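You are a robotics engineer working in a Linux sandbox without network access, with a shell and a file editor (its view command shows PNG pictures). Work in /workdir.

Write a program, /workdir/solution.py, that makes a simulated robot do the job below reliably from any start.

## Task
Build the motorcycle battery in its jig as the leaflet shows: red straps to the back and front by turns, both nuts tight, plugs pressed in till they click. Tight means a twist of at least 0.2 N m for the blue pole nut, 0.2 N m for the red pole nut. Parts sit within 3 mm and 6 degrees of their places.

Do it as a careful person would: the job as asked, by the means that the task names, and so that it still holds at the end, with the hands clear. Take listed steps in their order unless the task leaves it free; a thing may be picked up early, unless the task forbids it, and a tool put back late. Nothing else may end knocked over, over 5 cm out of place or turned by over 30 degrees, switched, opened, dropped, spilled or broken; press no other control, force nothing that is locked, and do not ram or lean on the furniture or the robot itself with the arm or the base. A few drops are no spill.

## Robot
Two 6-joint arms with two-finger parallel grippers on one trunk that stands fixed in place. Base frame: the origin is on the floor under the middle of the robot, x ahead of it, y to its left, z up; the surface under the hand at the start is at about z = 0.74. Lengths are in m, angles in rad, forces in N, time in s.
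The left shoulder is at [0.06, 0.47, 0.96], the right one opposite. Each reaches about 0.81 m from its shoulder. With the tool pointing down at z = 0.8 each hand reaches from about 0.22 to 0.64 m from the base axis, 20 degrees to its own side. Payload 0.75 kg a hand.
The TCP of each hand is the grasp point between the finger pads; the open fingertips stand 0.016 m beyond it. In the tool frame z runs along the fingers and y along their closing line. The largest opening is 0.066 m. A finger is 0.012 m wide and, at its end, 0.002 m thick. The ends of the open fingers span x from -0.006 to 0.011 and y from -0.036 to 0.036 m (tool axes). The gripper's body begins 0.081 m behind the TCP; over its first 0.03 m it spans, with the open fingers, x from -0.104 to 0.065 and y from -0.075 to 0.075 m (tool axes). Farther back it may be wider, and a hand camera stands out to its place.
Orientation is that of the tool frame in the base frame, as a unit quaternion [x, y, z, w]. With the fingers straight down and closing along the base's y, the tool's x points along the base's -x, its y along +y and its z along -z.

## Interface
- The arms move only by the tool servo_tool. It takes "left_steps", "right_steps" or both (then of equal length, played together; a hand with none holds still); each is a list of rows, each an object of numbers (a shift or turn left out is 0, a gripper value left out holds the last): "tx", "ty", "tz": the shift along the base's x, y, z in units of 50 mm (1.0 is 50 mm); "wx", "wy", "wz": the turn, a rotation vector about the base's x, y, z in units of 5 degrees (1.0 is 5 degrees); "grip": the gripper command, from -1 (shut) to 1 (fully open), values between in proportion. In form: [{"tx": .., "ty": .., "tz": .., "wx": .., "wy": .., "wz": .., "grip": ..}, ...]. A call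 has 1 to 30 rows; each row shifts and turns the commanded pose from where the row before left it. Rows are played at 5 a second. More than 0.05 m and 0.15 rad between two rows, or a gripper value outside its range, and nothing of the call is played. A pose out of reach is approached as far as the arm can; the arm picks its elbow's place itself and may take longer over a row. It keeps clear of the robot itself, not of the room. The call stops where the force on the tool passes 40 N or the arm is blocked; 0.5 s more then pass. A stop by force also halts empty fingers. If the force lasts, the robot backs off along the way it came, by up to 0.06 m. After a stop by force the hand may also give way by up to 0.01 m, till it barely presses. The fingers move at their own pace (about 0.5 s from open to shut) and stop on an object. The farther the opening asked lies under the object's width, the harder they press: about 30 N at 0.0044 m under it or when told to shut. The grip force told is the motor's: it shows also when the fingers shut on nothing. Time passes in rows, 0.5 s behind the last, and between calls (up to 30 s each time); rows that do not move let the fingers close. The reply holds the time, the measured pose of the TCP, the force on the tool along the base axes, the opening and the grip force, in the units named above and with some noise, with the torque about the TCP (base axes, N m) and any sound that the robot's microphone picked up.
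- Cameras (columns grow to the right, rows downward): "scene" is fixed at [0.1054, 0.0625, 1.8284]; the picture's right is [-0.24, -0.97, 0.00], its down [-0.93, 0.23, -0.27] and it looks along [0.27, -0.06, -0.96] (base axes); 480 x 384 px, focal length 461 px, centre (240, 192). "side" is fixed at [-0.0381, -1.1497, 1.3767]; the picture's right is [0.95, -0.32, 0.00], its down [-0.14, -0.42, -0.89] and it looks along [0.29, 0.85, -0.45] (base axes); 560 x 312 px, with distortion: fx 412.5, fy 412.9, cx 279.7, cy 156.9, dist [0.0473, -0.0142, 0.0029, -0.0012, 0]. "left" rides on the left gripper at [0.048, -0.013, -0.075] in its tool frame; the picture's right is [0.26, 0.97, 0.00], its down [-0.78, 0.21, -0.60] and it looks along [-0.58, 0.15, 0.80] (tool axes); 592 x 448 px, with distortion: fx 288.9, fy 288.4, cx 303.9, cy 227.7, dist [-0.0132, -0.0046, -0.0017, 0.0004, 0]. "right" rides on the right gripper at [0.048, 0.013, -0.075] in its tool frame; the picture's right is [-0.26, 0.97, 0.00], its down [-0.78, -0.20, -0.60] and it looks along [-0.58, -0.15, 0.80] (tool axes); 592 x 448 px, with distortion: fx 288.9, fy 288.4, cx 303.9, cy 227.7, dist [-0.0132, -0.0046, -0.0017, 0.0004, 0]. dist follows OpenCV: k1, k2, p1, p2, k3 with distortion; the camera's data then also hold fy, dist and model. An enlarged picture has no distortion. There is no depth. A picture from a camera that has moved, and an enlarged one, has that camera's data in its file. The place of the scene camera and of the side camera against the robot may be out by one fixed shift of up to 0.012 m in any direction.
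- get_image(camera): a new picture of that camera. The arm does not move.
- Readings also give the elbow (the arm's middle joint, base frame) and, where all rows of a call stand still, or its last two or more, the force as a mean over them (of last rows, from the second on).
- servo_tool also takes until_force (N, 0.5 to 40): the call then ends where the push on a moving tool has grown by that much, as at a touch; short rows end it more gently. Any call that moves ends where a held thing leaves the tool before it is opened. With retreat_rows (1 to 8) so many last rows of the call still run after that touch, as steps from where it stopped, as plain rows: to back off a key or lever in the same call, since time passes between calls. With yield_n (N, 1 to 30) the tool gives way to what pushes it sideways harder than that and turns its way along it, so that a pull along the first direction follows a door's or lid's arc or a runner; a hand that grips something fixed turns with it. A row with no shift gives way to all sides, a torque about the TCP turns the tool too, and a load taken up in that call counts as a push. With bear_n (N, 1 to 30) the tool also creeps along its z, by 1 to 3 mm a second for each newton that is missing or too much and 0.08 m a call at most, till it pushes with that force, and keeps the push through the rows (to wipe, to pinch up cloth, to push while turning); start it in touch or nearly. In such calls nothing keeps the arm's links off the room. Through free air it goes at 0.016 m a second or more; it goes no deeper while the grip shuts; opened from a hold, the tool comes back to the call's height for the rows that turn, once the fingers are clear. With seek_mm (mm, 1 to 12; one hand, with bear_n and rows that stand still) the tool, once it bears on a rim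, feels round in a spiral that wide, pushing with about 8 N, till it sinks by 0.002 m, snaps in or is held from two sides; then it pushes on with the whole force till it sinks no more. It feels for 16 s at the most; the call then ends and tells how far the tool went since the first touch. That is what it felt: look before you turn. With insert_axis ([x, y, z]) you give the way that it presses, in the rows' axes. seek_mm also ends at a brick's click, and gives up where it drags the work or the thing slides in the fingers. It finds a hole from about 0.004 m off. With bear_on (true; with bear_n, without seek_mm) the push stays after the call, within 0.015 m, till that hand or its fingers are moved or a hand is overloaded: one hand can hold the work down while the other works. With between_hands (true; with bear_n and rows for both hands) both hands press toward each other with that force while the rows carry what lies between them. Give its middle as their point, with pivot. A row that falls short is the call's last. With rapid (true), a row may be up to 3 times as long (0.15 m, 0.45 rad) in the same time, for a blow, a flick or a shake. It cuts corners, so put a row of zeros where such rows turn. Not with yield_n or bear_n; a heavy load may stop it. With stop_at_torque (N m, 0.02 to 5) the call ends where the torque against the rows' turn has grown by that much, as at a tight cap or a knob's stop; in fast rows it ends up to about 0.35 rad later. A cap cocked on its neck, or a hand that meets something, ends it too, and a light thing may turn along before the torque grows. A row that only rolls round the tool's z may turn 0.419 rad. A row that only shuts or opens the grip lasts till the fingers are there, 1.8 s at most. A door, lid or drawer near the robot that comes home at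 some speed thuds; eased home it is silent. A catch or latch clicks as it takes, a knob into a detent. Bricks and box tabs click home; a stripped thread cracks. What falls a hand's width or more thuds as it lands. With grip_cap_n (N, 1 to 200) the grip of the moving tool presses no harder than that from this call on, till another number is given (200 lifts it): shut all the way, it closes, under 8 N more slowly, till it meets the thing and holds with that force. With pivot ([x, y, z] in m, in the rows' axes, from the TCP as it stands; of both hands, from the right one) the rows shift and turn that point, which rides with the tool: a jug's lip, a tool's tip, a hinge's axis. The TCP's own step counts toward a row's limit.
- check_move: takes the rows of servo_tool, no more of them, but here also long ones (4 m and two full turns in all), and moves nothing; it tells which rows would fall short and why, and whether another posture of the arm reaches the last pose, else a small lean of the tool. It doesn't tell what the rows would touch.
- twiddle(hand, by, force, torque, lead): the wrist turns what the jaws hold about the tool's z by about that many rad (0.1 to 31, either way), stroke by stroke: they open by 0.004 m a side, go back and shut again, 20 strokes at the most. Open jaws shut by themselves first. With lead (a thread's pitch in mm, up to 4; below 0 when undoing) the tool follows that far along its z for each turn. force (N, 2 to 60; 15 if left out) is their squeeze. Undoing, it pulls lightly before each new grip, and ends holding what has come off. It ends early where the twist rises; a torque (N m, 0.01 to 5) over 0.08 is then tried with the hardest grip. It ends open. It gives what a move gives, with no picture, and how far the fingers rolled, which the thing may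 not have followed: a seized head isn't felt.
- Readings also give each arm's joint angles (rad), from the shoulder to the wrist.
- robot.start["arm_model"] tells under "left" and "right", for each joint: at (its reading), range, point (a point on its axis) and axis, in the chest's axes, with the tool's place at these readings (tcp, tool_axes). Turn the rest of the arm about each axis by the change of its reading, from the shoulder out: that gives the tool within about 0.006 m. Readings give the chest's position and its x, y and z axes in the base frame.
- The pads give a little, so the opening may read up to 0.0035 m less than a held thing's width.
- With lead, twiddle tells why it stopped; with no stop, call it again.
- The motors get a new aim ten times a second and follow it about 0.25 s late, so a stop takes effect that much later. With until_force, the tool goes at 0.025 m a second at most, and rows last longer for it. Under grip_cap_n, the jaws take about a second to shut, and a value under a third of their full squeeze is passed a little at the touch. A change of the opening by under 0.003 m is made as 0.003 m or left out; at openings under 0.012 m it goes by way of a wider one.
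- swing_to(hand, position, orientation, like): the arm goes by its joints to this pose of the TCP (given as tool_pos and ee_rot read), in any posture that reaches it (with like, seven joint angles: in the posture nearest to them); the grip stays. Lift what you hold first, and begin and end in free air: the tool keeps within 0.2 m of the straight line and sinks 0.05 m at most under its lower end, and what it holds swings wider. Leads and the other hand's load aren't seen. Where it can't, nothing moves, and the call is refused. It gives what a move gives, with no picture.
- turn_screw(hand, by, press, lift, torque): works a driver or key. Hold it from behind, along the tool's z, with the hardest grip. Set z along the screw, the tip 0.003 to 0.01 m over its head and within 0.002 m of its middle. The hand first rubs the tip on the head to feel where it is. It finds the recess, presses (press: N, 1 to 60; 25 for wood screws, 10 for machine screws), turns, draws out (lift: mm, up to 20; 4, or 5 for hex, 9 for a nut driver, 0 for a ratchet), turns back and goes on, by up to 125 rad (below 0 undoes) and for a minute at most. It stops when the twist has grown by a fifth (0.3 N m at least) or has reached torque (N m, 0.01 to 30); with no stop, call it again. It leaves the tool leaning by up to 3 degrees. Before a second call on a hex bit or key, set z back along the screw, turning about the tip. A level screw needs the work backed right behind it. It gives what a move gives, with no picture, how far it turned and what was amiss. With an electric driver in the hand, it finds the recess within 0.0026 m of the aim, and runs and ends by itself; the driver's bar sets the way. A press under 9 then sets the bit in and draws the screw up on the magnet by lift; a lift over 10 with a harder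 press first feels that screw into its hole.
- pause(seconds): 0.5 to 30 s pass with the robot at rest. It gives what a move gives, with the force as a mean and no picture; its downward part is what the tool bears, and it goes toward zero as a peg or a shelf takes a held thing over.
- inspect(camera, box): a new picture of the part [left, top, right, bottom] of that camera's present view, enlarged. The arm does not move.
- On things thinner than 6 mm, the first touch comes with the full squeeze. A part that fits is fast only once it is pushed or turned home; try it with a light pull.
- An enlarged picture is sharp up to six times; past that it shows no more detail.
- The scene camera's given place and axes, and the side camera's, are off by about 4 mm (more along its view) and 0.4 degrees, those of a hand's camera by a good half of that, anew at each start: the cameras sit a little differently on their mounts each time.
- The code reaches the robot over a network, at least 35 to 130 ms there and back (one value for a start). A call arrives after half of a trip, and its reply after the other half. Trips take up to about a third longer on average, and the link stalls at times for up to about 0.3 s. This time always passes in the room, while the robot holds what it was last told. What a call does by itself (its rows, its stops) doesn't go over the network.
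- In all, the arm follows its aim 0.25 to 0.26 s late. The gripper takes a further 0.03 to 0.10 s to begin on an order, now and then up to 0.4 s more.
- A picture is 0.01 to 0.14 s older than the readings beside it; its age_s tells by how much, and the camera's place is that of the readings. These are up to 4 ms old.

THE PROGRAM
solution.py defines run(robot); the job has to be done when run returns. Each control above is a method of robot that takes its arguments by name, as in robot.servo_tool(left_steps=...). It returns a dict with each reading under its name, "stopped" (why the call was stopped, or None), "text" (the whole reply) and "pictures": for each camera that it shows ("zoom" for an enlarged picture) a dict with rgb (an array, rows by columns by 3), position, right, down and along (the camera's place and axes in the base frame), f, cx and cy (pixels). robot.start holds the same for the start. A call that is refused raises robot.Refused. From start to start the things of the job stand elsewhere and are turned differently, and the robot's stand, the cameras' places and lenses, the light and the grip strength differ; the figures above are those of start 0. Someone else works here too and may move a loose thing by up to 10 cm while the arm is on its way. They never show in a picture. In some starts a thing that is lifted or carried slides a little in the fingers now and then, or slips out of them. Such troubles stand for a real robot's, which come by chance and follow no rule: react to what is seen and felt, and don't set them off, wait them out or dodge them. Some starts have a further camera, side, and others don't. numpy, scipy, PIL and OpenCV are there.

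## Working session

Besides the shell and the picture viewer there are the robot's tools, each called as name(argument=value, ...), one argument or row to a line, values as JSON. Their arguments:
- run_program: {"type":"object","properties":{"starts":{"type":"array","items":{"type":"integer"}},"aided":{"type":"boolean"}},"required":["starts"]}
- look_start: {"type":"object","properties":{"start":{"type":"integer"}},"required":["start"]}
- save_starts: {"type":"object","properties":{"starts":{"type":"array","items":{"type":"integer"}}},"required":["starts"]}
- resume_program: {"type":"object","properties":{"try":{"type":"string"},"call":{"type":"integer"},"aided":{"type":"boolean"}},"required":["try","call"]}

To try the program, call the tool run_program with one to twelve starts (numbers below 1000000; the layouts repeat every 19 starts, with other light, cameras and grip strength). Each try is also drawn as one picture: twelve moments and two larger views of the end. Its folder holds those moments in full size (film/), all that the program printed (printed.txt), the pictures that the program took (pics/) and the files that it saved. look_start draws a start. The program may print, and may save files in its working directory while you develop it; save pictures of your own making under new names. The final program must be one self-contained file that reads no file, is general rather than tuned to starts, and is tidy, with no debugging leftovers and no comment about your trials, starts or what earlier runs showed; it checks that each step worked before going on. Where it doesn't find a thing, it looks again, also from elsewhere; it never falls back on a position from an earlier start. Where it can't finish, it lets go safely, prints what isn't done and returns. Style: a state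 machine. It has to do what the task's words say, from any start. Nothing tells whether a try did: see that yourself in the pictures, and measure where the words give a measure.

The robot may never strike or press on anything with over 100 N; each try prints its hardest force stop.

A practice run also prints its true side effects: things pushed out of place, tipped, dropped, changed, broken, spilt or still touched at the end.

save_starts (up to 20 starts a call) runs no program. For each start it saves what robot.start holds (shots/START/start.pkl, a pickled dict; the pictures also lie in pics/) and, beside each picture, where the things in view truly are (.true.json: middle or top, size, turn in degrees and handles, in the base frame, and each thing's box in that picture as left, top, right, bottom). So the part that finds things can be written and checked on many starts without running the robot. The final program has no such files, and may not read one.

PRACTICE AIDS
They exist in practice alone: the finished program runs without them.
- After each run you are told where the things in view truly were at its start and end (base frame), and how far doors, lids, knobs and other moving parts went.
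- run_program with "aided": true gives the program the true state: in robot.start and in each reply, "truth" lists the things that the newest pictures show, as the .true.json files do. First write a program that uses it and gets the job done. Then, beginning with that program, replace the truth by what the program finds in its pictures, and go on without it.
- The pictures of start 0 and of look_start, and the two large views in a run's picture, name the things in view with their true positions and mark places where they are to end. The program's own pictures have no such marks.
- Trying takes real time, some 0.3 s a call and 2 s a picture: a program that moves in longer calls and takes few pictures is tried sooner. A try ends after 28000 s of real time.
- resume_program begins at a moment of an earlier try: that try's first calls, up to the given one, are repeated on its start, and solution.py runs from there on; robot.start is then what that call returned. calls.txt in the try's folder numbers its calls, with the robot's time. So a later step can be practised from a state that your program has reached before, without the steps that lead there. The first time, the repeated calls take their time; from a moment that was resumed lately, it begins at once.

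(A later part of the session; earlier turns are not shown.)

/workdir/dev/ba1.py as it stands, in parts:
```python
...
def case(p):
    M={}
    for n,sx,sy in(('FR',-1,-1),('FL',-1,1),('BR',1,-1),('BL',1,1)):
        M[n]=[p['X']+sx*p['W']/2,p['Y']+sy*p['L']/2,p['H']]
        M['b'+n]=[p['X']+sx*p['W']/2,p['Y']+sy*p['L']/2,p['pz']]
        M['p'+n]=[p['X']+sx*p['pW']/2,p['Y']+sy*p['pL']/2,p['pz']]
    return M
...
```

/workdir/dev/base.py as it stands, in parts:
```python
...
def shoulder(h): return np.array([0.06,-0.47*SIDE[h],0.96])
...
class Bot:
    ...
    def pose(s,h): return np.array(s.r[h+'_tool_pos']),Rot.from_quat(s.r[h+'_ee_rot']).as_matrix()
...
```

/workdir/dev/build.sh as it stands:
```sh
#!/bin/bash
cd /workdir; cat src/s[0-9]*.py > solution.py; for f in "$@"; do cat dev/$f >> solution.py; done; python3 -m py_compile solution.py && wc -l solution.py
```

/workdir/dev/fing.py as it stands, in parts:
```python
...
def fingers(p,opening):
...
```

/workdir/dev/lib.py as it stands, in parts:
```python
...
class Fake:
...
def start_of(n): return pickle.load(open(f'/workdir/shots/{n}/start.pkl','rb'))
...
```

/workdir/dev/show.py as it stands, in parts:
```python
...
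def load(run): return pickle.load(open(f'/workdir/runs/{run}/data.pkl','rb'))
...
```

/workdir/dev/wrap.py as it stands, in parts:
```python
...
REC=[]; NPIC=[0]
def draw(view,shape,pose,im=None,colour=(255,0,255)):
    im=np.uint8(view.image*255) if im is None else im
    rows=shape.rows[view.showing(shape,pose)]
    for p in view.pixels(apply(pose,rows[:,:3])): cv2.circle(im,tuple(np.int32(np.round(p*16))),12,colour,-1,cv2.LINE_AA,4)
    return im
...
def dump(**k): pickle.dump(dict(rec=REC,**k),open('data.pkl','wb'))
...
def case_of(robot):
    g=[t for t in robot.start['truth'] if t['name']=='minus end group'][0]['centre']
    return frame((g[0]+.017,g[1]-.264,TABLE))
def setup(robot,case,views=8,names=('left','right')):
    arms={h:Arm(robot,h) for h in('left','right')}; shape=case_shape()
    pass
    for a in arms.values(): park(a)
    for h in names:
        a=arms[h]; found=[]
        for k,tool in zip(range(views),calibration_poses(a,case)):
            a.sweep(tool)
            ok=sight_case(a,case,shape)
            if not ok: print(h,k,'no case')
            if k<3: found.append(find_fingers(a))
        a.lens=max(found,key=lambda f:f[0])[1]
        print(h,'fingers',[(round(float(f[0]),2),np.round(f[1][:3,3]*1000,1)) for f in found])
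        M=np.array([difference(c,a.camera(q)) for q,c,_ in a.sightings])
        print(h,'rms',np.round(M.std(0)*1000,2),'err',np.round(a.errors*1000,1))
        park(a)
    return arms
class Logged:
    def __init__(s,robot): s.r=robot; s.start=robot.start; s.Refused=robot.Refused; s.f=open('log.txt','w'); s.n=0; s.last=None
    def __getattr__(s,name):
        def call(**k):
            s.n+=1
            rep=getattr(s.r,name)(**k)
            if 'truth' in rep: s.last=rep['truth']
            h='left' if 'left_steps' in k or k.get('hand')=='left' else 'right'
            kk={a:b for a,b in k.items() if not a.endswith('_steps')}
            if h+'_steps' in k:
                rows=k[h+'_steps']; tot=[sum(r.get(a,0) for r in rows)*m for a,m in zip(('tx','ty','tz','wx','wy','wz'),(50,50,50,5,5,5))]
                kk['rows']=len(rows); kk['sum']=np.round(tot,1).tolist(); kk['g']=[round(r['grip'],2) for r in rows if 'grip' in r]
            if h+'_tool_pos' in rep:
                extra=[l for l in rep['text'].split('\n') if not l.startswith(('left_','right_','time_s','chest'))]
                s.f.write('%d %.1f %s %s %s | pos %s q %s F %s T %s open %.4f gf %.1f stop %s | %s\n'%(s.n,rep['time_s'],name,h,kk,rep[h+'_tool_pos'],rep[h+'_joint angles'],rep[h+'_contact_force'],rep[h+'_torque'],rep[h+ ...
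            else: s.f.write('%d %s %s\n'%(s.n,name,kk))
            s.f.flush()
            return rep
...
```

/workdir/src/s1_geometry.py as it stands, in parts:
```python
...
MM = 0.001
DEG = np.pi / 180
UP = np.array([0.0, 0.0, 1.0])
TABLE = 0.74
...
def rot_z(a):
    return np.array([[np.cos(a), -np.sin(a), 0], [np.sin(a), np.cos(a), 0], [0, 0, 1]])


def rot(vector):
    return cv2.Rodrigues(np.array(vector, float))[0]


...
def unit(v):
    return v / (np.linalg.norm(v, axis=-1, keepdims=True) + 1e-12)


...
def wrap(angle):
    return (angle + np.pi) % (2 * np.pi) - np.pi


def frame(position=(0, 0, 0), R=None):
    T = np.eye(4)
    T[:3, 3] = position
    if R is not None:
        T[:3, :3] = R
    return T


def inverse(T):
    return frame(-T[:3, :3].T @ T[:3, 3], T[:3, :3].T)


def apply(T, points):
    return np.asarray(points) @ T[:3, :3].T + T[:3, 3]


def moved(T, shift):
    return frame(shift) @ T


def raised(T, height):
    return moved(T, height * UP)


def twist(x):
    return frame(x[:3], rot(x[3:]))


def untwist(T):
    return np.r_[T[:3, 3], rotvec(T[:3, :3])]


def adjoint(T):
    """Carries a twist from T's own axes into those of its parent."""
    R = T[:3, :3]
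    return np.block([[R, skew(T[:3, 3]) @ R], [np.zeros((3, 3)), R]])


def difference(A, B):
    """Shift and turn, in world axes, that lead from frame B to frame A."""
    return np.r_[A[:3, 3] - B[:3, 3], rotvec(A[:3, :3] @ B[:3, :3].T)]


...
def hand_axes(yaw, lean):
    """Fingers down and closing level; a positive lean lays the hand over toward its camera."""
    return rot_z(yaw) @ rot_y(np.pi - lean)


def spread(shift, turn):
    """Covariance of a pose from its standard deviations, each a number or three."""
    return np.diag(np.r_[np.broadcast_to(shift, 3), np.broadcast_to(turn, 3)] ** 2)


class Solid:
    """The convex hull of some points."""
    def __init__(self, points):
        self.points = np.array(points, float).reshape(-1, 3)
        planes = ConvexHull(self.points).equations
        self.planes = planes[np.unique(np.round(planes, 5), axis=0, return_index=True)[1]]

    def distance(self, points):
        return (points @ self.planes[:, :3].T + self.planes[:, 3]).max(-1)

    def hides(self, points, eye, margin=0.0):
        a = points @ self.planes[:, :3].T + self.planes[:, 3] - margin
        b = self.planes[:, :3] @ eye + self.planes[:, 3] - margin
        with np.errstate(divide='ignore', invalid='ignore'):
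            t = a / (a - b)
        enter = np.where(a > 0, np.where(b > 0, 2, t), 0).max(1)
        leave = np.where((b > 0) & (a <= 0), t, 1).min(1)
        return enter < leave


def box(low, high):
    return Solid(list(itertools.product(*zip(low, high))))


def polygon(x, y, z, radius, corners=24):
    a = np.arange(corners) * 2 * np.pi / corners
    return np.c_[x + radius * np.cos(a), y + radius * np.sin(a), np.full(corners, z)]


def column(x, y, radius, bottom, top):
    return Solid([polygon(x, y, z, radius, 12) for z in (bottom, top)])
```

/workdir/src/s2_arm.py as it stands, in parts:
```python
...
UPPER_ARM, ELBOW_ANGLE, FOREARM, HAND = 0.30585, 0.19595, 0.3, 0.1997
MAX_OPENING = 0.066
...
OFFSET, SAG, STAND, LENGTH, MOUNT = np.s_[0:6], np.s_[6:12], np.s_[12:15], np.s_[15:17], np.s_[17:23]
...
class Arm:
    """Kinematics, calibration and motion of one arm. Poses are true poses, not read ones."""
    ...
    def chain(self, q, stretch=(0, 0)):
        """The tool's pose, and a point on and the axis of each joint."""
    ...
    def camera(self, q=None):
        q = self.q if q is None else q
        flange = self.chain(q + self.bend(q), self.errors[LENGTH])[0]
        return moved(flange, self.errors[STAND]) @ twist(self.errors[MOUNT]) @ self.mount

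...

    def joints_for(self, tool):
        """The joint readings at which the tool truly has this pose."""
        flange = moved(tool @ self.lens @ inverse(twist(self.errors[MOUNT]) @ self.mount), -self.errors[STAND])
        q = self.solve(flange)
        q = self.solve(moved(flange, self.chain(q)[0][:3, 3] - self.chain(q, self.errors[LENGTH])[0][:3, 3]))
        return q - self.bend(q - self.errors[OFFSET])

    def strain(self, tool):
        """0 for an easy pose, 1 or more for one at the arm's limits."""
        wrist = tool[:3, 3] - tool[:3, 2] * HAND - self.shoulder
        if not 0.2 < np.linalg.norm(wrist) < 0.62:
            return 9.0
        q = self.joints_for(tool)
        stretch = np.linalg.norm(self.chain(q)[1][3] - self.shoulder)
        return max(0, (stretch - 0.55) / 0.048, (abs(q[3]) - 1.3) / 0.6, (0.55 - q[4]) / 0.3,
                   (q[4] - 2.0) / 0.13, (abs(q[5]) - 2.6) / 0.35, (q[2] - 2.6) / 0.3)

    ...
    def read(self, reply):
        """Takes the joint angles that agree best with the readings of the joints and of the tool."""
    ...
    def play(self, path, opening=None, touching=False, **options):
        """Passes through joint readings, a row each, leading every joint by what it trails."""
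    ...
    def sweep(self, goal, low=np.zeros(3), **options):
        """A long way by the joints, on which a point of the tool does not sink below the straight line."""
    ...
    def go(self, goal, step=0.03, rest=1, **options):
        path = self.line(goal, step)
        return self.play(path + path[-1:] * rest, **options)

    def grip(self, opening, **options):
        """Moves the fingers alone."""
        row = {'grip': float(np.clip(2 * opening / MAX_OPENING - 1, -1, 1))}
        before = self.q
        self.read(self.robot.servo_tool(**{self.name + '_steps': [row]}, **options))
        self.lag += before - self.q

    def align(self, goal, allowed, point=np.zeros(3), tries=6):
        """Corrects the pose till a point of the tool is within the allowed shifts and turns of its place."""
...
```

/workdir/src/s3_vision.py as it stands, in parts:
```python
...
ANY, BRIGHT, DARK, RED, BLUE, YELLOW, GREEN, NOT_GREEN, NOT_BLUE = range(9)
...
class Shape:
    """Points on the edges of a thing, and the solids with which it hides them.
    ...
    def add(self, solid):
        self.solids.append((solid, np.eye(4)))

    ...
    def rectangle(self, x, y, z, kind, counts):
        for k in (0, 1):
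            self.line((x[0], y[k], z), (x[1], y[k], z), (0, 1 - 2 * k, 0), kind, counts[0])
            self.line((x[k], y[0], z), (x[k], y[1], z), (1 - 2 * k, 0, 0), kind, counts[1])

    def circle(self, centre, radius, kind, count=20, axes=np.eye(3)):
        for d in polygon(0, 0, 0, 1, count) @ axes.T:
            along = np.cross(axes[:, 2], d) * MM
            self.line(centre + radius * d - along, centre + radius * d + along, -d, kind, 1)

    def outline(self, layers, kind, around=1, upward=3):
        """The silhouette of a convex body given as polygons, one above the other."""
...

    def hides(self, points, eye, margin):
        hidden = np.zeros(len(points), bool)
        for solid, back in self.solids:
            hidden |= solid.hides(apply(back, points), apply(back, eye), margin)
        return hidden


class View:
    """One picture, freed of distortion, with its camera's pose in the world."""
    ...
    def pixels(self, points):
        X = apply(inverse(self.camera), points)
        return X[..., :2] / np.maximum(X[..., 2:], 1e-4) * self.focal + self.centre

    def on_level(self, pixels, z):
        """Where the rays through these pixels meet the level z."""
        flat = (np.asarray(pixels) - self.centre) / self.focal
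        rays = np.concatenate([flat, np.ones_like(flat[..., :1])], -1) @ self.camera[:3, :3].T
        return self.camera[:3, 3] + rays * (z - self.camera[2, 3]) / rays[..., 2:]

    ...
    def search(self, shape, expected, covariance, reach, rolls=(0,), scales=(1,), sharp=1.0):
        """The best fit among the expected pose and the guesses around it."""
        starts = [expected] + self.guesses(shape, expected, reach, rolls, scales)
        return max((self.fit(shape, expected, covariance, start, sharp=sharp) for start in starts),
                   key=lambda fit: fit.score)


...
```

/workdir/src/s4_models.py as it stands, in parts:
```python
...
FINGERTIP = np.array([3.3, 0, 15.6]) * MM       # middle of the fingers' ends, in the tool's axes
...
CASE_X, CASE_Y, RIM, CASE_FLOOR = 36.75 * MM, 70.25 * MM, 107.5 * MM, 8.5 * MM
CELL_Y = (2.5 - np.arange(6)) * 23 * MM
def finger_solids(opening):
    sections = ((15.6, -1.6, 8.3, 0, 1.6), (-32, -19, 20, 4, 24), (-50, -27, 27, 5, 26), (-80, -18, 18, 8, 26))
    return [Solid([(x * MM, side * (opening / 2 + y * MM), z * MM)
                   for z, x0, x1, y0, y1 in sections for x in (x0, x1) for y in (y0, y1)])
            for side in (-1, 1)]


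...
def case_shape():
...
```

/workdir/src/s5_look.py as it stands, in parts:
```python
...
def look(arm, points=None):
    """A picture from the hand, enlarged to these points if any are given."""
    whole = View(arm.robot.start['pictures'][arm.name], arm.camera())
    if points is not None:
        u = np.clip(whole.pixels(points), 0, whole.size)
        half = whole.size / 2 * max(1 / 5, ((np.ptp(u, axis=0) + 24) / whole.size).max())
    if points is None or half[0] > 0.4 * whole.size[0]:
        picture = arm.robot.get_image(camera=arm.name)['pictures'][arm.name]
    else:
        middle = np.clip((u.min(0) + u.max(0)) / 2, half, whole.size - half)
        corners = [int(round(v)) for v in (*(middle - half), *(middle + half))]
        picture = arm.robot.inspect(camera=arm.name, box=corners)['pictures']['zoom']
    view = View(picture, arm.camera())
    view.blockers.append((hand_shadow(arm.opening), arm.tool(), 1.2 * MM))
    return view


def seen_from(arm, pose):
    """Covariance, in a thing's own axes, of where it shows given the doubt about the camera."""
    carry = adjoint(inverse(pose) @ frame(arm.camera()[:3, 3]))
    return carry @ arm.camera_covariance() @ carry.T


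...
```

View /workdir/pics/s.png

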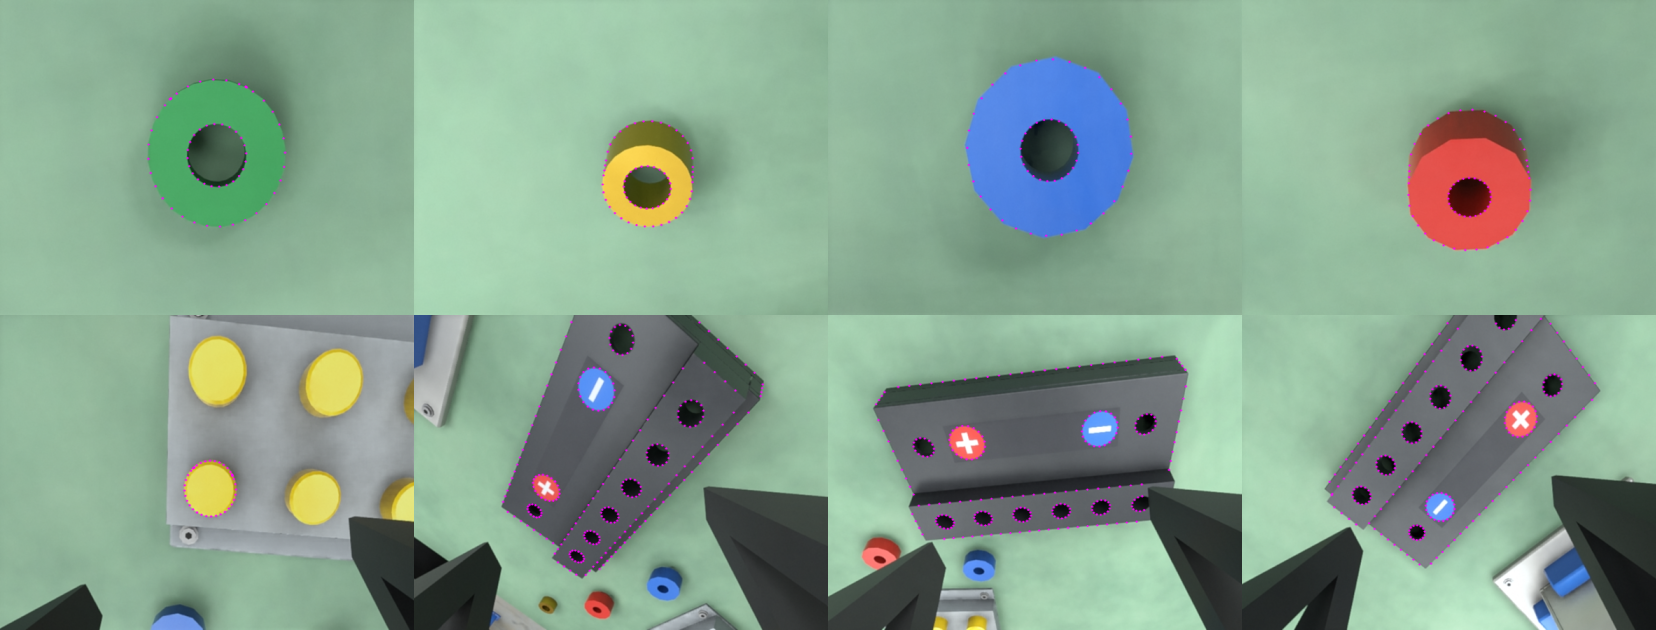

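```bash
cd /workdir; python3 - <<'EOF'
import pickle
T=pickle.load(open('runs/014_start3/data.pkl','rb'))['truth']
seen=set()
for t in T:
    if t['name'] not in seen: seen.add(t['name']); print({k:v for k,v in t.items() if k!='box'})
s=open('src/s1_geometry.py').read()
s=s.replace('''        planes = ConvexHull(self.points).equations
''','''        hull = ConvexHull(self.points)
        planes, self.triangles = hull.equations, self.points[hull.simplices]
''')
s=s.replace('''    def hides(self, points, eye, margin=0.0):''','''    def cloud(self, spacing=4 * MM):
        """Points all over its surface."""
        points = []
        for a, b, c in self.triangles:
            n = int(np.linalg.norm([a - b, b - c, c - a], axis=1).max() / spacing) + 1
            i, j = np.triu_indices(n + 1)
            points.append(a + np.outer(i / n, b - a) + np.outer(1 - j / n, c - a))
        points = np.concatenate(points)
        return points[np.unique(np.round(points / spacing), axis=0, return_index=True)[1]]

    def hides(self, points, eye, margin=0.0):''')
s=s.replace('''def column(''','''def oblong(x, y, z):
    return np.array([(x[0], y[0], z), (x[1], y[0], z), (x[1], y[1], z), (x[0], y[1], z)])


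def column(''')
open('src/s1_geometry.py','w').write(s)
s=open('src/s3_vision.py').read()
s=s.replace('''    def hides(self, points, eye, margin):
        hidden''','''    def body(self, layers, kind, around=1, upward=3):
        self.outline(layers, kind, around, upward)
        self.add(Solid(layers))

    def cloud(self):
        return np.concatenate([apply(inverse(back), solid.cloud()) for solid, back in self.solids])

    def hides(self, points, eye, margin):
        hidden''')
open('src/s3_vision.py','w').write(s)
s=open('src/s4_models.py').read()
s+='''

# Every part has its origin in the middle of its foot. A group has its red strap toward +x.
STRAP_X, POST_TOP, POST_RADIUS = 19 * MM, 141 * MM, 4 * MM


def post_shape():
    """The brass end of a post, with the origin in its top."""
    shape = Shape()
    shape.body([polygon(0, 0, z * MM, r * MM, 20) for z, r in ((-13, 4), (-1.5, 4), (0, 3.1))], YELLOW, 1, (10, 1))
    return shape


def group_shape(post):
    """Post is +1 for one on the red strap, -1 for one on the grey strap, 0 for none."""
    shape = Shape((post_shape(), frame((post * STRAP_X, 0, POST_TOP)))) if post else Shape()
    shape.body([oblong((-32.8, 32.8), (-6.7, 6.7), z) * MM for z in (0, 90)], BLUE, (14, 0, 14, 0), 18)
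    for y in ((-9, -7.3), (7.3, 9)):
        shape.body([oblong((-31, 31), y, z) * MM for z in (0, 87)], NOT_BLUE, (16, 0, 16, 0), 18)
    for side, lug in ((1, 5), (-1, 9)):
        layers = [oblong((side * 19 - 5.7 + c, side * 19 + 5.7 - c), (c - 7.7, 7.7 - c), z) * MM
                  for z, c in ((96.6, 0), (107, 0), (108, 1))]
        shape.outline(layers, RED if side > 0 else ANY, 5, (4, 0))
        shape.add(Solid(layers))
        shape.add(box(np.array([side * 19 - 5, -lug, 86]) * MM, np.array([side * 19 + 5, lug, 97]) * MM))
    if post:
        shape.circle(np.array([post * STRAP_X, 0, 110 * MM]), 7.5 * MM, BRIGHT)
        shape.add(column(post * STRAP_X, 0, 7.5 * MM, 108 * MM, 110 * MM))
        shape.add(column(post * STRAP_X, 0, POST_RADIUS, 110 * MM, 128 * MM))
    return shape


COVER_TOP, RIDGE_TOP, RIDGE_X = 24 * MM, 36 * MM, 21 * MM


def cover_shape():
    """It lies as on the case: the ridge toward +x, the minus end toward +y."""
    shape = Shape()
    shape.body([oblong((-40.5, 40.5), (-74, 74), z) * MM for z in (0, 24)], DARK, (14, 24, 14, 24), 4)
    shape.rectangle((8 * MM, 34 * MM), (-74 * MM, 74 * MM), RIDGE_TOP, ANY, (4, 24))
    shape.add(box((8 * MM, -74 * MM, COVER_TOP), (34 * MM, 74 * MM, RIDGE_TOP)))
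    for y in CELL_Y:
        shape.circle(np.array([RIDGE_X, y, RIDGE_TOP]), 5.2 * MM, DARK, 14)
    for end, kind in ((1, BLUE), (-1, RED)):
        shape.circle(np.array([-STRAP_X, end * CELL_Y[0], COVER_TOP]), 5.15 * MM, DARK, 14)
        shape.circle(np.array([-STRAP_X, end * 34.4 * MM, COVER_TOP]), 9 * MM, kind)
    return shape


def ring_shape(radius, bore, height, kind):
    shape = Shape()
    shape.body([polygon(0, 0, z, radius, 32) for z in (0, height)], kind, 1, 4)
    shape.circle(height * UP, bore, DARK, 24)
    return shape


def plug_shape():
    shape = Shape()
    shape.body([polygon(0, 0, z * MM, r * MM, 32) for z, r in ((11, 8.8), (23.2, 8.8), (24, 8))], YELLOW, 1, (6, 0))
    shape.body([polygon(0, 0, z * MM, r * MM, 16) for z, r in ((0, 3.3), (3, 4.8), (11, 4.8))], YELLOW, 1, (2, 4))
    return shape


class Kind:
    """A sort of part, with the point at which the fingertips take it and how wide it is there."""

    def __init__(self, name, shape, grip, width, turns=None):
        self.name, self.shape, self.grip, self.width = name, shape, np.array(grip) * MM, width * MM
        self.round = turns is None
        self.turns = np.arange(24) * 15 * DEG if self.round else np.array(turns) * DEG
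        self.cloud = shape.cloud()
        self.height = self.cloud[:, 2].max()

    def grasp(self, turn, lean):
        """The tool's pose in the part's axes."""
        R = hand_axes(turn, lean)
        point = np.r_[self.grip[:2], max(self.grip[2], (1.8 + 5 * abs(np.sin(lean))) * MM)]
        return frame(point - R @ FINGERTIP, R)


MINUS, PLAIN, PLUS = (Kind(name, group_shape(post), (0, 0, 99.5), 49.6, (90, -90)) for name, post in
                      (('minus end group', -1), ('plate group', 0), ('plus end group', 1)))
COVER = Kind('cover', cover_shape(), (21, 0, 28), 26, (90, -90))
SEAL = Kind('seal', ring_shape(10.5 * MM, 4.5 * MM, 8 * MM, GREEN), (0, 0, 2.5), 21)
BUSH = Kind('bush', ring_shape(8.5 * MM, 4.5 * MM, 9 * MM, YELLOW), (0, 0, 3), 17)
BLUE_NUT = Kind('blue nut', ring_shape(12.5 * MM, 4.4 * MM, 12 * MM, BLUE), (0, 0, 3.5), 25)
RED_NUT = Kind('red nut', ring_shape(12.5 * MM, 4.4 * MM, 12 * MM, RED), (0, 0, 3.5), 25)
PLUG = Kind('plug', plug_shape(), (0, 0, 15.5), 17.6)
GROUPS, NUTS = (MINUS, PLAIN, PLUS), (BLUE_NUT, RED_NUT)
'''
open('src/s4_models.py','w').write(s)
EOF
cat > src/s6_plan.py <<'EOF'


# ---------------------------------------------------------------- the table, and ways to take things

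TRAVEL = TABLE + 0.18           # height at which the lowest point of hand and load passes over all else
HAND_BODY = [box((-0.027, -0.076, -0.112), (0.027, 0.076, -0.079)),
             box((0.02, -0.028, -0.125), (0.068, 0.028, -0.071)),
             box((-0.105, -0.026, -0.14), (-0.02, 0.026, -0.086)),
             column(0, 0, 0.045, -0.25, -0.11)]

Move = namedtuple('Move', 'cost arm grasp target')


class Part:
    def __init__(self, kind, pose):
        self.kind, self.pose, self.fitted = kind, pose, False


class Table:
    """What is known to stand on the table."""

    def __init__(self, case):
        self.case, self.case_shape = case, case_shape()
        self.parts = []
        leaflet = box((0.2, -0.19, 0), (0.21, 0.19, 0.12))
        self.fixed = apply(case, np.r_[self.case_shape.cloud(), leaflet.cloud(8 * MM)])

    def obstacles(self, place, but):
        points = np.concatenate([self.fixed] + [apply(part.pose, part.kind.cloud)
                                                for part in self.parts if part is not but])
        return points[np.linalg.norm(points[:, :2] - place[:2, 3], axis=1) < 0.2]

    def blockers(self, but):
        return [(part.kind.shape, part.pose, 0.7 * MM) for part in self.parts if part not in but]


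def clearance(tool, solids, points):
    """The least distance of the hand from the table and from some points."""
    least = min(apply(tool, solid.points)[:, 2].min() for solid in solids) - TABLE
    local = apply(inverse(tool), points)
    for solid in solids:
        near = local[((local > solid.points.min(0) - 0.012) & (local < solid.points.max(0) + 0.012)).all(1)]
        least = min(least, solid.distance(near).min(initial=0.012))
    return least


def hover(arm, tool, height, point=FINGERTIP):
    """The pose raised, and tipped toward the shoulder about a point of the tool if it is too far."""
    tool = raised(tool, height)
    pivot = apply(tool, point)
    tip = frame(pivot, rot(unit(np.cross(UP, arm.shoulder - pivot)) * DEG)) @ frame(-pivot)
    for _ in range(35):
        if arm.stretch(tool) < 0.594:
            break
        tool = tip @ tool
    return tool


def effort(arm, tool, rise, solids, points):
    """What speaks against a pose of the hand from which it has to rise by so much."""
    strain = arm.strain(tool)
    if strain < 1:
        strain = max(strain, arm.strain(raised(tool, rise)))
    room = clearance(tool, solids, points) if strain < 1 else 0
    if room < 0.5 * MM:
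        return np.inf
    return 2 * strain ** 2 + 3 * max(0, 1 - room / (6 * MM)) ** 2


def plan_move(table, arms, part, target):
    """The easiest way for one of the arms to take a part and set it down at the target, if there is any."""
    kind = part.kind
    around_part, around_target = table.obstacles(part.pose, part), table.obstacles(target, part)
    taking = finger_solids(min(kind.width + 14 * MM, MAX_OPENING)) + HAND_BODY
    leaving = finger_solids(kind.width + 5 * MM) + HAND_BODY
    rise = 0.11 if kind in GROUPS else 0.035
    best = Move(np.inf, None, None, None)
    for lean, arm in itertools.product(np.arange(0, 51, 5) * DEG, arms):
        cost = (lean / (25 * DEG)) ** 2
        if cost > best.cost:
            break
        grasps = [kind.grasp(turn, lean) for turn in kind.turns]
        picks = np.array([effort(arm, part.pose @ grasp, 0.03, taking, around_part) for grasp in grasps])
        if picks.min() == np.inf:
            continue
        places = np.array([effort(arm, target @ grasp, rise, leaving, around_target) for grasp in grasps])
        i, j = (picks.argmin(), places.argmin()) if kind.round else [(picks + places).argmin()] * 2
        if cost + picks[i] + places[j] < best.cost:
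            best = Move(cost + picks[i] + places[j], arm, grasps[i],
                        target @ frame(R=rot_z(kind.turns[j] - kind.turns[i])))
    return best
EOF
python3 - <<'EOF'
s=open('/workdir/src/s2_arm.py').read()
s=s.replace('''    def strain(self, tool):
        """0 for an easy pose, 1 or more for one at the arm's limits."""
        wrist = tool[:3, 3] - tool[:3, 2] * HAND - self.shoulder
        if not 0.2 < np.linalg.norm(wrist) < 0.62:
            return 9.0
        q = self.joints_for(tool)
        stretch = np.linalg.norm(self.chain(q)[1][3] - self.shoulder)
        return max(0, (stretch - 0.55) / 0.048,''','''    def stretch(self, tool):
        """How far the wrist is from the shoulder."""
        flange = self.flange(tool)
        return np.linalg.norm(flange[:3, 3] - flange[:3, 2] * HAND - self.shoulder) - self.errors[LENGTH].sum()

    def strain(self, tool):
        """0 for an easy pose, 1 or more for one at the arm's limits."""
        stretch = self.stretch(tool)
        if not 0.2 < stretch < 0.6:
            return 9.0
        q = self.joints_for(tool)
        return max(0, (stretch - 0.55) / 0.048,''')
s=s.replace('''    def joints_for(self, tool):
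        """The joint readings at which the tool truly has this pose."""
        flange = moved(tool @ self.lens @ inverse(twist(self.errors[MOUNT]) @ self.mount), -self.errors[STAND])
''','''    def flange(self, tool):
        return moved(tool @ self.lens @ inverse(twist(self.errors[MOUNT]) @ self.mount), -self.errors[STAND])

    def joints_for(self, tool):
        """The joint readings at which the tool truly has this pose."""
        flange = self.flange(tool)
''')
open('/workdir/src/s2_arm.py','w').write(s)
EOF
cat >> dev/wrap.py <<'EOF'
def table_of(T,case):
    table=Table(case)
    K={'minus end group':MINUS,'small plate group':PLAIN,'plus end group':PLUS,'small battery cover':COVER,'post seal':SEAL,'terminal bush':BUSH,'blue pole nut':BLUE_NUT,'red pole nut':RED_NUT,'filler plug':PLUG}
    for t in T:
        k=K[t['name']]; c=t['centre']; z=0.746 if k in GROUPS else 0.747 if k is PLUG else TABLE
        table.parts.append(Part(k,frame((c[0],c[1],z),rot_z((t['yaw_deg']+90)*DEG))))
        if k is PLUG: table.parts.append(Part(k,frame((c[0],c[1]-.036,z))))
    return table
EOF
sed -i 's/frame((g\[0\]+.017,g\[1\]-.264,TABLE))/frame((g[0]+.02,g[1]-.262,TABLE))/' dev/wrap.py
cat > dev/p1.py <<'EOF'
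exec(open('/workdir/dev/lib.py').read()); exec(open('/workdir/dev/wrap.py').read())
for n in map(int,sys.argv[1:]):
    st=start_of(n); T=[]
    for f in sorted(glob.glob(f'/workdir/shots/{n}/pics/*.true.json')):
        J=json.load(open(f)); J=J if isinstance(J,list) else list(J.values())[0]
        T+=[t for t in J if not any(u['centre']==t['centre'] for u in T)]
    T=[t for t in T if not(t['name']=='filler plug' and t['centre'][1]<max(u['centre'][1] for u in T if u['name']=='filler plug')-.01)]
    st['truth']=T; r=Fake(st); case=case_of(r); arms=[Arm(r,h) for h in('left','right')]; tb=table_of(T,case); t0=time.time()
    jobs=[(k,frame((0,CELL_Y[c],CASE_FLOOR),rot_z(np.pi*(c%2)))) for k,c in((MINUS,0),(PLAIN,2),(PLAIN,4),(PLAIN,1),(PLAIN,3),(PLUS,5))]+[(COVER,frame((0,0,.1)))]
    for K,z in(((SEAL,SEAL),.124),((BUSH,BUSH),.132),(NUTS,.141)): jobs+=[(k,frame((-STRAP_X,y,z))) for k,y in zip(K,CELL_Y[[0,5]])]
    jobs+=[(PLUG,frame((RIDGE_X,y,.125))) for y in CELL_Y]; out=[]
    for k,t in jobs:
        c=[(plan_move(tb,arms,p,case@t),p) for p in tb.parts if p.kind is k and not p.fitted]
        if not c: out.append(k.name[:4]+':none'); continue
        m,p=min(c,key=lambda x:x[0].cost); p.pose=case@t; p.fitted=True
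        out.append(k.name[:4]+(':X' if m.arm is None else ':%s%d(%.1f)'%(m.arm.name[0],round(np.arccos(-m.grasp[2,2])/DEG),m.cost)))
    print(n,' '.join(out),'%.0fs'%(time.time()-t0))
EOF
python3 dev/p1.py 0 1 3 4 8 9 14 15 16 17
```

```text
{'name': 'minus end group', 'centre': [0.44, 0.302, 0.816], 'size': [0.018, 0.066, 0.141], 'yaw': -90.0, 'tilt': 0, 'foot_top_z': [0.746, 0.887]}
{'name': 'small plate group', 'centre': [0.44, 0.41, 0.8], 'size': [0.018, 0.066, 0.108], 'yaw': -90.0, 'tilt': 0, 'foot_top_z': [0.746, 0.854]}
{'name': 'plus end group', 'centre': [0.44, 0.374, 0.816], 'size': [0.018, 0.066, 0.141], 'yaw': 90.0, 'tilt': 0, 'foot_top_z': [0.746, 0.887]}
{'name': 'small battery cover', 'centre': [0.331, -0.038, 0.758], 'size': [0.148, 0.081, 0.036], 'yaw': 67.0, 'tilt': 0, 'foot_top_z': [0.74, 0.776]}
{'name': 'post seal', 'centre': [0.47, -0.105, 0.744], 'size': [0.021, 0.021, 0.008], 'yaw': 80.0, 'tilt': 0, 'foot_top_z': [0.74, 0.748]}
{'name': 'terminal bush', 'centre': [0.37, -0.448, 0.744], 'size': [0.017, 0.017, 0.009], 'yaw': -120.0, 'tilt': 0, 'foot_top_z': [0.74, 0.749]}
{'name': 'blue pole nut', 'centre': [0.427, -0.217, 0.747], 'size': [0.025, 0.025, 0.015], 'yaw': -124.0, 'tilt': 0, 'foot_top_z': [0.74, 0.755]}
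{'name': 'red pole nut', 'centre': [0.507, -0.244, 0.747], 'size': [0.025, 0.025, 0.015], 'yaw': -98.0, 'tilt': 0, 'foot_top_z': [0.74, 0.755]}
{'name': 'filler plug', 'centre': [0.344, -0.313, 0.759], 'size': [0.018, 0.018, 0.024], 'yaw': -90.0, 'tilt': 0, 'foot_top_z': [0.747, 0.771]}Traceback (most recent call last):
  File "/workdir/dev/p1.py", line 6, in <module>
    T+=[t for t in J if not any(u['centre']==t['centre'] for u in T)]
                   ^
TypeError: 'float' object is not iterable
```

```bash
cd /workdir; python3 -c "
import json,glob
f=sorted(glob.glob('shots/0/pics/*.true.json'))[0]; J=json.load(open(f)); print({k:(v if not isinstance(v,list) else v[:1]) for k,v in J.items()})"
sed -i "s/t\['yaw_deg'\]/t['yaw']/" dev/wrap.py; sed -i "s/J=J if isinstance(J,list) else list(J.values())\[0\]/J=[v for v in J.values() if isinstance(v,list)][0]/" dev/p1.py; python3 dev/p1.py 0 1 3 4 8 9 14 15 16 17
```

```text
{'time_s': 0.0, 'things': [{'name': 'minus end group', 'centre': [0.39, 0.302, 0.816], 'size': [0.018, 0.066, 0.141], 'yaw': -90.0, 'tilt': 0, 'foot_top_z': [0.746, 0.887], 'box': [438, 188, 488, 239]}]}
0 minu:X plat:l5(3.0) plat:X plat:l5(2.6) plat:X plus:X cove:r25(1.9) seal:l0(2.0) seal:r5(2.9) bush:r35(4.5) bush:X blue:r30(3.3) red :r10(1.1) plug:r35(4.5) plug:r30(3.3) plug:r25(2.7) plug:r25(2.1) plug:r20(1.6) plug:r15(1.1) 12s
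1 minu:X plat:l0(2.4) plat:l0(2.4) plat:l0(2.4) plat:l0(2.4) plus:X cove:l25(3.0) seal:l25(3.6) seal:r30(4.2) bush:l20(3.3) bush:r30(4.1) blue:l15(2.1) red :l0(0.5) plug:l40(5.3) plug:l45(6.1) plug:r45(5.8) plug:r40(4.8) plug:r35(3.9) plug:r30(3.8) 12s
3 minu:X plat:X plat:X plat:l5(4.0) plat:X plus:X cove:l15(3.3) seal:l30(5.1) seal:r15(3.3) bush:r40(5.2) bush:r15(3.2) blue:r40(4.2) red :r15(1.8) plug:r45(5.9) plug:r40(4.3) plug:r35(3.5) plug:r30(2.8) plug:r25(2.5) plug:r20(2.0) 11s
4 minu:X plat:l0(2.4) plat:l0(2.4) plat:l0(2.4) plat:l0(2.4) plus:X cove:l30(1.9) seal:l0(2.0) seal:X bush:l5(2.6) bush:l45(6.9) blue:l0(0.8) red :l0(0.5) plug:l30(3.6) plug:l40(4.6) plug:l45(5.4) plug:l40(5.6) plug:l45(6.6) plug:r50(7.7) 15s
8 minu:X plat:X plat:X plat:X plat:X plus:X cove:X seal:l20(3.3) seal:l25(3.9) bush:l45(6.1) bush:r45(7.4) blue:l30(3.5) red :l30(3.3) plug:X plug:X plug:X plug:X plug:X plug:X 9s
9 minu:X plat:l5(3.0) plat:X plat:l5(2.6) plat:l0(4.3) plus:X cove:r45(5.2) seal:l25(3.7) seal:r25(3.9) bush:r45(7.3) bush:r25(3.8) blue:l35(3.6) red :r25(2.7) plug:X plug:r45(6.3) plug:r40(5.2) plug:r40(4.3) plug:r35(3.5) plug:r30(3.5) 9s
14 minu:X plat:l5(3.4) plat:X plat:l5(2.9) plat:X plus:X cove:X seal:l0(2.0) seal:r40(6.1) bush:l0(1.5) bush:r40(5.7) blue:l10(1.1) red :l20(2.2) plug:X plug:X plug:X plug:X plug:X plug:r50(7.6) 10s
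15 minu:X plat:X plat:X plat:X plat:X plus:X cove:r0(0.4) seal:r10(3.2) seal:r0(2.1) bush:r10(2.8) bush:r20(3.4) blue:r10(1.3) red :r0(0.6) plug:r15(1.3) plug:r10(1.0) plug:r10(0.7) plug:r5(0.4) plug:r0(0.2) plug:r0(0.2) 14s
16 minu:X plat:X plat:X plat:X plat:X plus:X cove:X seal:r45(6.6) seal:r25(3.8) bush:r45(6.4) bush:r35(6.4) blue:r45(5.3) red :r25(2.5) plug:l50(7.7) plug:r45(5.9) plug:none plug:none plug:none plug:none 4s
17 minu:X plat:l0(2.4) plat:l5(2.9) plat:l0(2.4) plat:l0(2.6) plus:X cove:X seal:l30(4.1) seal:l30(4.3) bush:l25(3.9) bush:r50(8.9) blue:l15(2.0) red :r35(3.7) plug:l45(6.5) plug:l50(7.5) plug:r50(7.7) plug:r45(6.6) plug:r40(5.7) plug:r40(5.6) 11s
```

```bash
cd /workdir; python3 - <<'EOF'
s=open('src/s4_models.py').read()
s=s.replace("point = np.r_[self.grip[:2], max(self.grip[2], (1.8 + 5 * abs(np.sin(lean))) * MM)]","point = self.grip + 5 * MM * abs(np.sin(lean)) * UP")
s=s.replace("(0, 0, 99.5)","(0, 0, 100.5)").replace("(21, 0, 28)","(21, 0, 26.5)").replace("GREEN), (0, 0, 2.5)","GREEN), (0, 0, 2)").replace("YELLOW), (0, 0, 3)","YELLOW), (0, 0, 2.5)").replace("(0, 0, 15.5)","(0, 0, 14.5)").replace("(0, 0, 3.5), 25","(0, 0, 5.5), 24.5")
s=s.replace("def ring_shape(radius, bore, height, kind):","def ring_shape(radius, bore, height, kind, bottom=0):").replace("for z in (0, height)], kind, 1, 4)","for z in (bottom, height)], kind, 1, 4)")
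s=s.replace("12.5 * MM, 4.4 * MM, 12 * MM, BLUE)","12.3 * MM, 4.3 * MM, 15 * MM, BLUE, 3 * MM)").replace("12.5 * MM, 4.4 * MM, 12 * MM, RED)","12.3 * MM, 4.3 * MM, 15 * MM, RED, 3 * MM)")
open('src/s4_models.py','w').write(s)
EOF
python3 dev/p1.py 0 3 8 14 15 16 | cut -c1-110
cat > src/s7_skills.py <<'EOF'


# ---------------------------------------------------------------- handling parts

def allow(level, height, tilt=1.0, turn=1.0):
    return np.array([level * MM, level * MM, height * MM, tilt * DEG, tilt * DEG, turn * DEG])


def about(point, covariance):
    """A covariance given about a point, told about the origin."""
    carry = adjoint(frame(point))
    return carry @ covariance @ carry.T


class Hand(Arm):
    """An arm with what it holds."""

    def __init__(self, robot, name):
        super().__init__(robot, name)
        self.part, self.hold = None, None       # hold: the part's pose in the tool's axes

    def foot(self):
        return FINGERTIP if self.part is None else self.hold[:3, 3]

    def held_pose(self):
        return self.tool() @ self.hold

    def upright_path(self, tool, start, end, step=0.025):
        heights = np.linspace(start, end, int(abs(end - start) / step) + 2)[1:]
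        return [self.joints_for(hover(self, tool, h, self.foot())) for h in heights]

    def rise(self):
        tool = self.tool()
        height = TRAVEL - apply(tool, self.foot())[2]
        if height > 0.005:
            self.play(self.upright_path(tool, 0, height))

    def approach(self, tool, height):
        """Goes over the top of everything to a height above a pose."""
        self.rise()
        top = max(height, TRAVEL - apply(tool, self.foot())[2])
        self.sweep(hover(self, tool, top, self.foot()), self.foot())
        if top > height:
            path = self.upright_path(tool, top, height)
            self.play(path + path[-1:] * 2)

    def park(self):
        self.rise()
        self.sweep(frame((0.25, -0.42 * self.side, 1.03), hand_axes(0, 0)))

    def view_of(self, table, shape, pose, but, spare=6 * MM):
        low, high = shape.rows[:, :3].min(0) - spare, shape.rows[:, :3].max(0) + spare
        view = look(self, apply(pose, box(low, high).points))
        view.blockers += table.blockers([self.part] + but)
        return view

    def locate(self, table, part):
        """Finds a part anew close to where it is thought to be."""
        view = self.view_of(table, part.kind.shape, part.pose, [part], 10 * MM)
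        turn = 0.01 if part.kind.round else 3
        covariance = about(part.kind.grip, spread(np.array([4, 4, 1]) * MM, np.array([0.5, 0.5, turn]) * DEG))
        scale = view.scale(apply(part.pose, part.kind.grip))
        return view.search(part.kind.shape, part.pose, covariance, 8 * MM * scale, sharp=view.sharpness())

    def inspect_hold(self):
        """Measures how the part sits in the fingers."""
        shape, pose = self.part.kind.shape, self.held_pose()
        view = look(self, apply(pose, shape.rows[:, :3]) + np.array([-4, 4])[:, None, None] * MM)
        carry = adjoint(inverse(self.hold) @ frame(FINGERTIP))
        covariance = carry @ spread(np.array([1.5, 0.5, 1]) * MM, np.array([1, 3, 1.5]) * DEG) @ carry.T
        if self.part.kind.round:
            covariance[5, :] = covariance[:, 5] = 0
            covariance[5, 5] = 1e-8
        fit = view.search(shape, pose, covariance, 3 * MM * view.scale(pose[:3, 3]), sharp=view.sharpness())
        if fit.score > 0.4:
            self.hold = inverse(self.tool()) @ fit.pose
        return fit.score

    def take(self, table, part, grasp):
        kind = part.kind
        self.grip(min(kind.width + 14 * MM, MAX_OPENING))
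        self.approach(part.pose @ grasp, 0.035)
        fit = self.locate(table, part)
        if fit.score < 0.4:
            return False
        part.pose = fit.pose
        tool = part.pose @ grasp
        self.go(raised(tool, 0.015), 0.01)
        self.align(raised(tool, 0.015), allow(1.5, 3, 2, 2), FINGERTIP, 2)
        self.go(raised(tool, 0.001), 0.005)
        self.align(tool, allow(0.7, 0.6), FINGERTIP, 4)
        self.grip(0)
        self.part, self.hold = part, inverse(self.tool()) @ part.pose
        return True
EOF
python3 - <<'EOF'
s=open('/workdir/src/s3_vision.py').read()
s=s.replace('''    def on_level(self''','''    def scale(self, point):
        """Pixels to the metre at a point."""
        return self.focal[0] / np.linalg.norm(point - self.camera[:3, 3])

    def sharpness(self):
        return float(np.clip(self.focal[0] / 500, 1, 2))

    def on_level(self''')
open('/workdir/src/s3_vision.py','w').write(s)
s=open('/workdir/src/s5_look.py').read()
s=s.replace("u = np.clip(whole.pixels(points), 0, whole.size)","u = np.clip(whole.pixels(np.reshape(points, (-1, 3))), 0, whole.size)")
open('/workdir/src/s5_look.py','w').write(s)
s=open('/workdir/dev/wrap.py').read()
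s=s.replace("arms={h:Arm(robot,h)","arms={h:Hand(robot,h)")
s+='''
_search=View.search; TAG=['']; SAVE=[True]
def _logged_search(view,shape,expected,covariance,*a,**k):
    fit=_search(view,shape,expected,covariance,*a,**k)
    import sys; f=sys._getframe(1); who=f.f_code.co_name
    if who not in('sight_case','find_fingers') or fit.score<0.4:
        NPIC[0]+=1; d=difference(fit.pose,expected); t='%03d %s %s %.2f'%(NPIC[0],who,TAG[0],fit.score)
        note(t,np.round(d[:3]*1000,1),np.round(d[3:]/DEG,1))
        if SAVE[0]:
            im=draw(view,shape,fit.pose); cv2.putText(im,t,(4,16),0,0.55,(0,0,0),3); cv2.putText(im,t,(4,16),0,0.55,(255,255,0),1)
            cv2.imwrite('f%03d.jpg'%NPIC[0],im[...,::-1])
            me=f.f_locals.get('self'); me=me if isinstance(me,Arm) else f.f_locals.get('arm')
            REC.append(dict(tag=t,jpg=cv2.imencode('.png',np.uint8(view.image*255+.5))[1],focal=view.focal,centre=view.centre,camera=view.camera,tool=None if me is None else me.tool(),opening=None if me is None else me.opening,expected=expected,covariance=covariance,pose=fit.pose))
    return fit
View.search=_logged_search
LOG=[None]
def note(*a):
    if LOG[0]: LOG[0].note(*a)
def mmdeg(d): return np.r_[np.round(d[:3]*1000,1),np.round(d[3:]/DEG,1)]
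'''
s=s.replace("s.n=0; s.last=None","s.n=0; s.last=None; LOG[0]=s")
s=s.replace("if not l.startswith(('left_','right_','time_s','chest'))]","if not l.startswith(('left_','right_','time_s','chest')) and 'joints allow' not in l]")
open('/workdir/dev/wrap.py','w').write(s)
EOF
cat > dev/x4.py <<'EOF'
def run(robot):
    robot=Logged(robot); T=robot.start['truth']; case=case_of(robot)
    arms=setup(robot,case,names=('left',)); L=arms['left']; tb=table_of(T,case)
    try:
      for k,c in((MINUS,0),(PLAIN,2),(PLAIN,4),(PLAIN,1),(PLAIN,3),(PLUS,5)):
        target=case@frame((0,CELL_Y[c],CASE_FLOOR),rot_z(np.pi*(c%2))); TAG[0]='cell%d'%c
        m,p=min([(plan_move(tb,[L],p,target),p) for p in tb.parts if p.kind is k and not p.fitted],key=lambda x:x[0].cost)
        print(c,'lean',round(np.arccos(-m.grasp[2,2])/DEG),'cost',round(m.cost,1))
        if not L.take(tb,p,m.grasp): print('not found'); break
        L.play(L.upright_path(L.tool(),0,0.04,0.01)); L.rise(); L.inspect_hold(); note('hold',mmdeg(untwist(m.grasp@L.hold)))
        L.approach(target@inverse(L.hold),0.099+0.015); L.inspect_hold(); note('hold',mmdeg(untwist(m.grasp@L.hold)))
        v=L.view_of(tb,tb.case_shape,case,[]); v.blockers.append((k.shape,L.held_pose(),0.001))
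        f=v.search(tb.case_shape,case,seen_from(L,case),10)
        tgt=f.pose@inverse(case)@target; tool=tgt@inverse(L.hold)
        L.go(raised(tool,0.103),0.004); ok=L.align(raised(tool,0.103),allow(.4,1.5,.7,.5),L.foot()); note('aligned',ok,mmdeg(difference(L.held_pose(),tgt)))
        L.inspect_hold(); note('hold',mmdeg(untwist(m.grasp@L.hold)))
        L.play(L.upright_path(tool,0.103,0.090,0.002),touching=True); d=difference(L.held_pose(),tgt); note('entered',mmdeg(d))
        if d[2]>0.095: print('blocked',mmdeg(d)); L.inspect_hold(); break
        L.play(L.upright_path(tool,0.09,0.004,0.008),touching=True); note('low',mmdeg(difference(L.held_pose(),tgt)))
        L.play(L.upright_path(tool,0.004,-0.004,0.002),touching=True); print('seated',mmdeg(difference(L.held_pose(),tgt)),L.force)
        L.go(L.tool()); L.grip(0.058); p.pose=target; p.fitted=True; L.part=None
        L.play(L.upright_path(L.tool(),0,0.04,0.01)); L.locate(tb,p)
      L.park()
    finally: dump()
EOF
dev/build.sh wrap.py x4.py
```

```text
0 minu:l0(1.7) plat:l15(1.8) plat:l20(2.2) plat:l5(1.8) plat:l15(2.2) plus:l25(3.1) cove:r25(1.9) seal:l5(2.7)
3 minu:l15(2.0) plat:l20(2.3) plat:l30(3.1) plat:l15(2.2) plat:l25(3.1) plus:l35(4.0) cove:l15(3.3) seal:l30(4
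8 minu:l25(2.7) plat:l30(3.2) plat:l35(4.4) plat:l25(3.3) plat:l35(4.2) plus:l35(5.3) cove:X seal:l20(3.1) sea
14 minu:l5(1.9) plat:l15(2.0) plat:l25(2.5) plat:l10(1.9) plat:l20(2.5) plus:l30(3.4) cove:X seal:l5(2.7) seal
15 minu:l25(2.4) plat:l30(3.2) plat:r40(4.8) plat:l25(3.1) plat:l35(4.2) plus:X cove:r0(0.4) seal:r10(2.9) sea
16 minu:l25(2.7) plat:l30(3.4) plat:l35(5.0) plat:l25(3.4) plat:l35(4.5) plus:X cove:X seal:r45(6.3) seal:r25(
1140 solution.py
```

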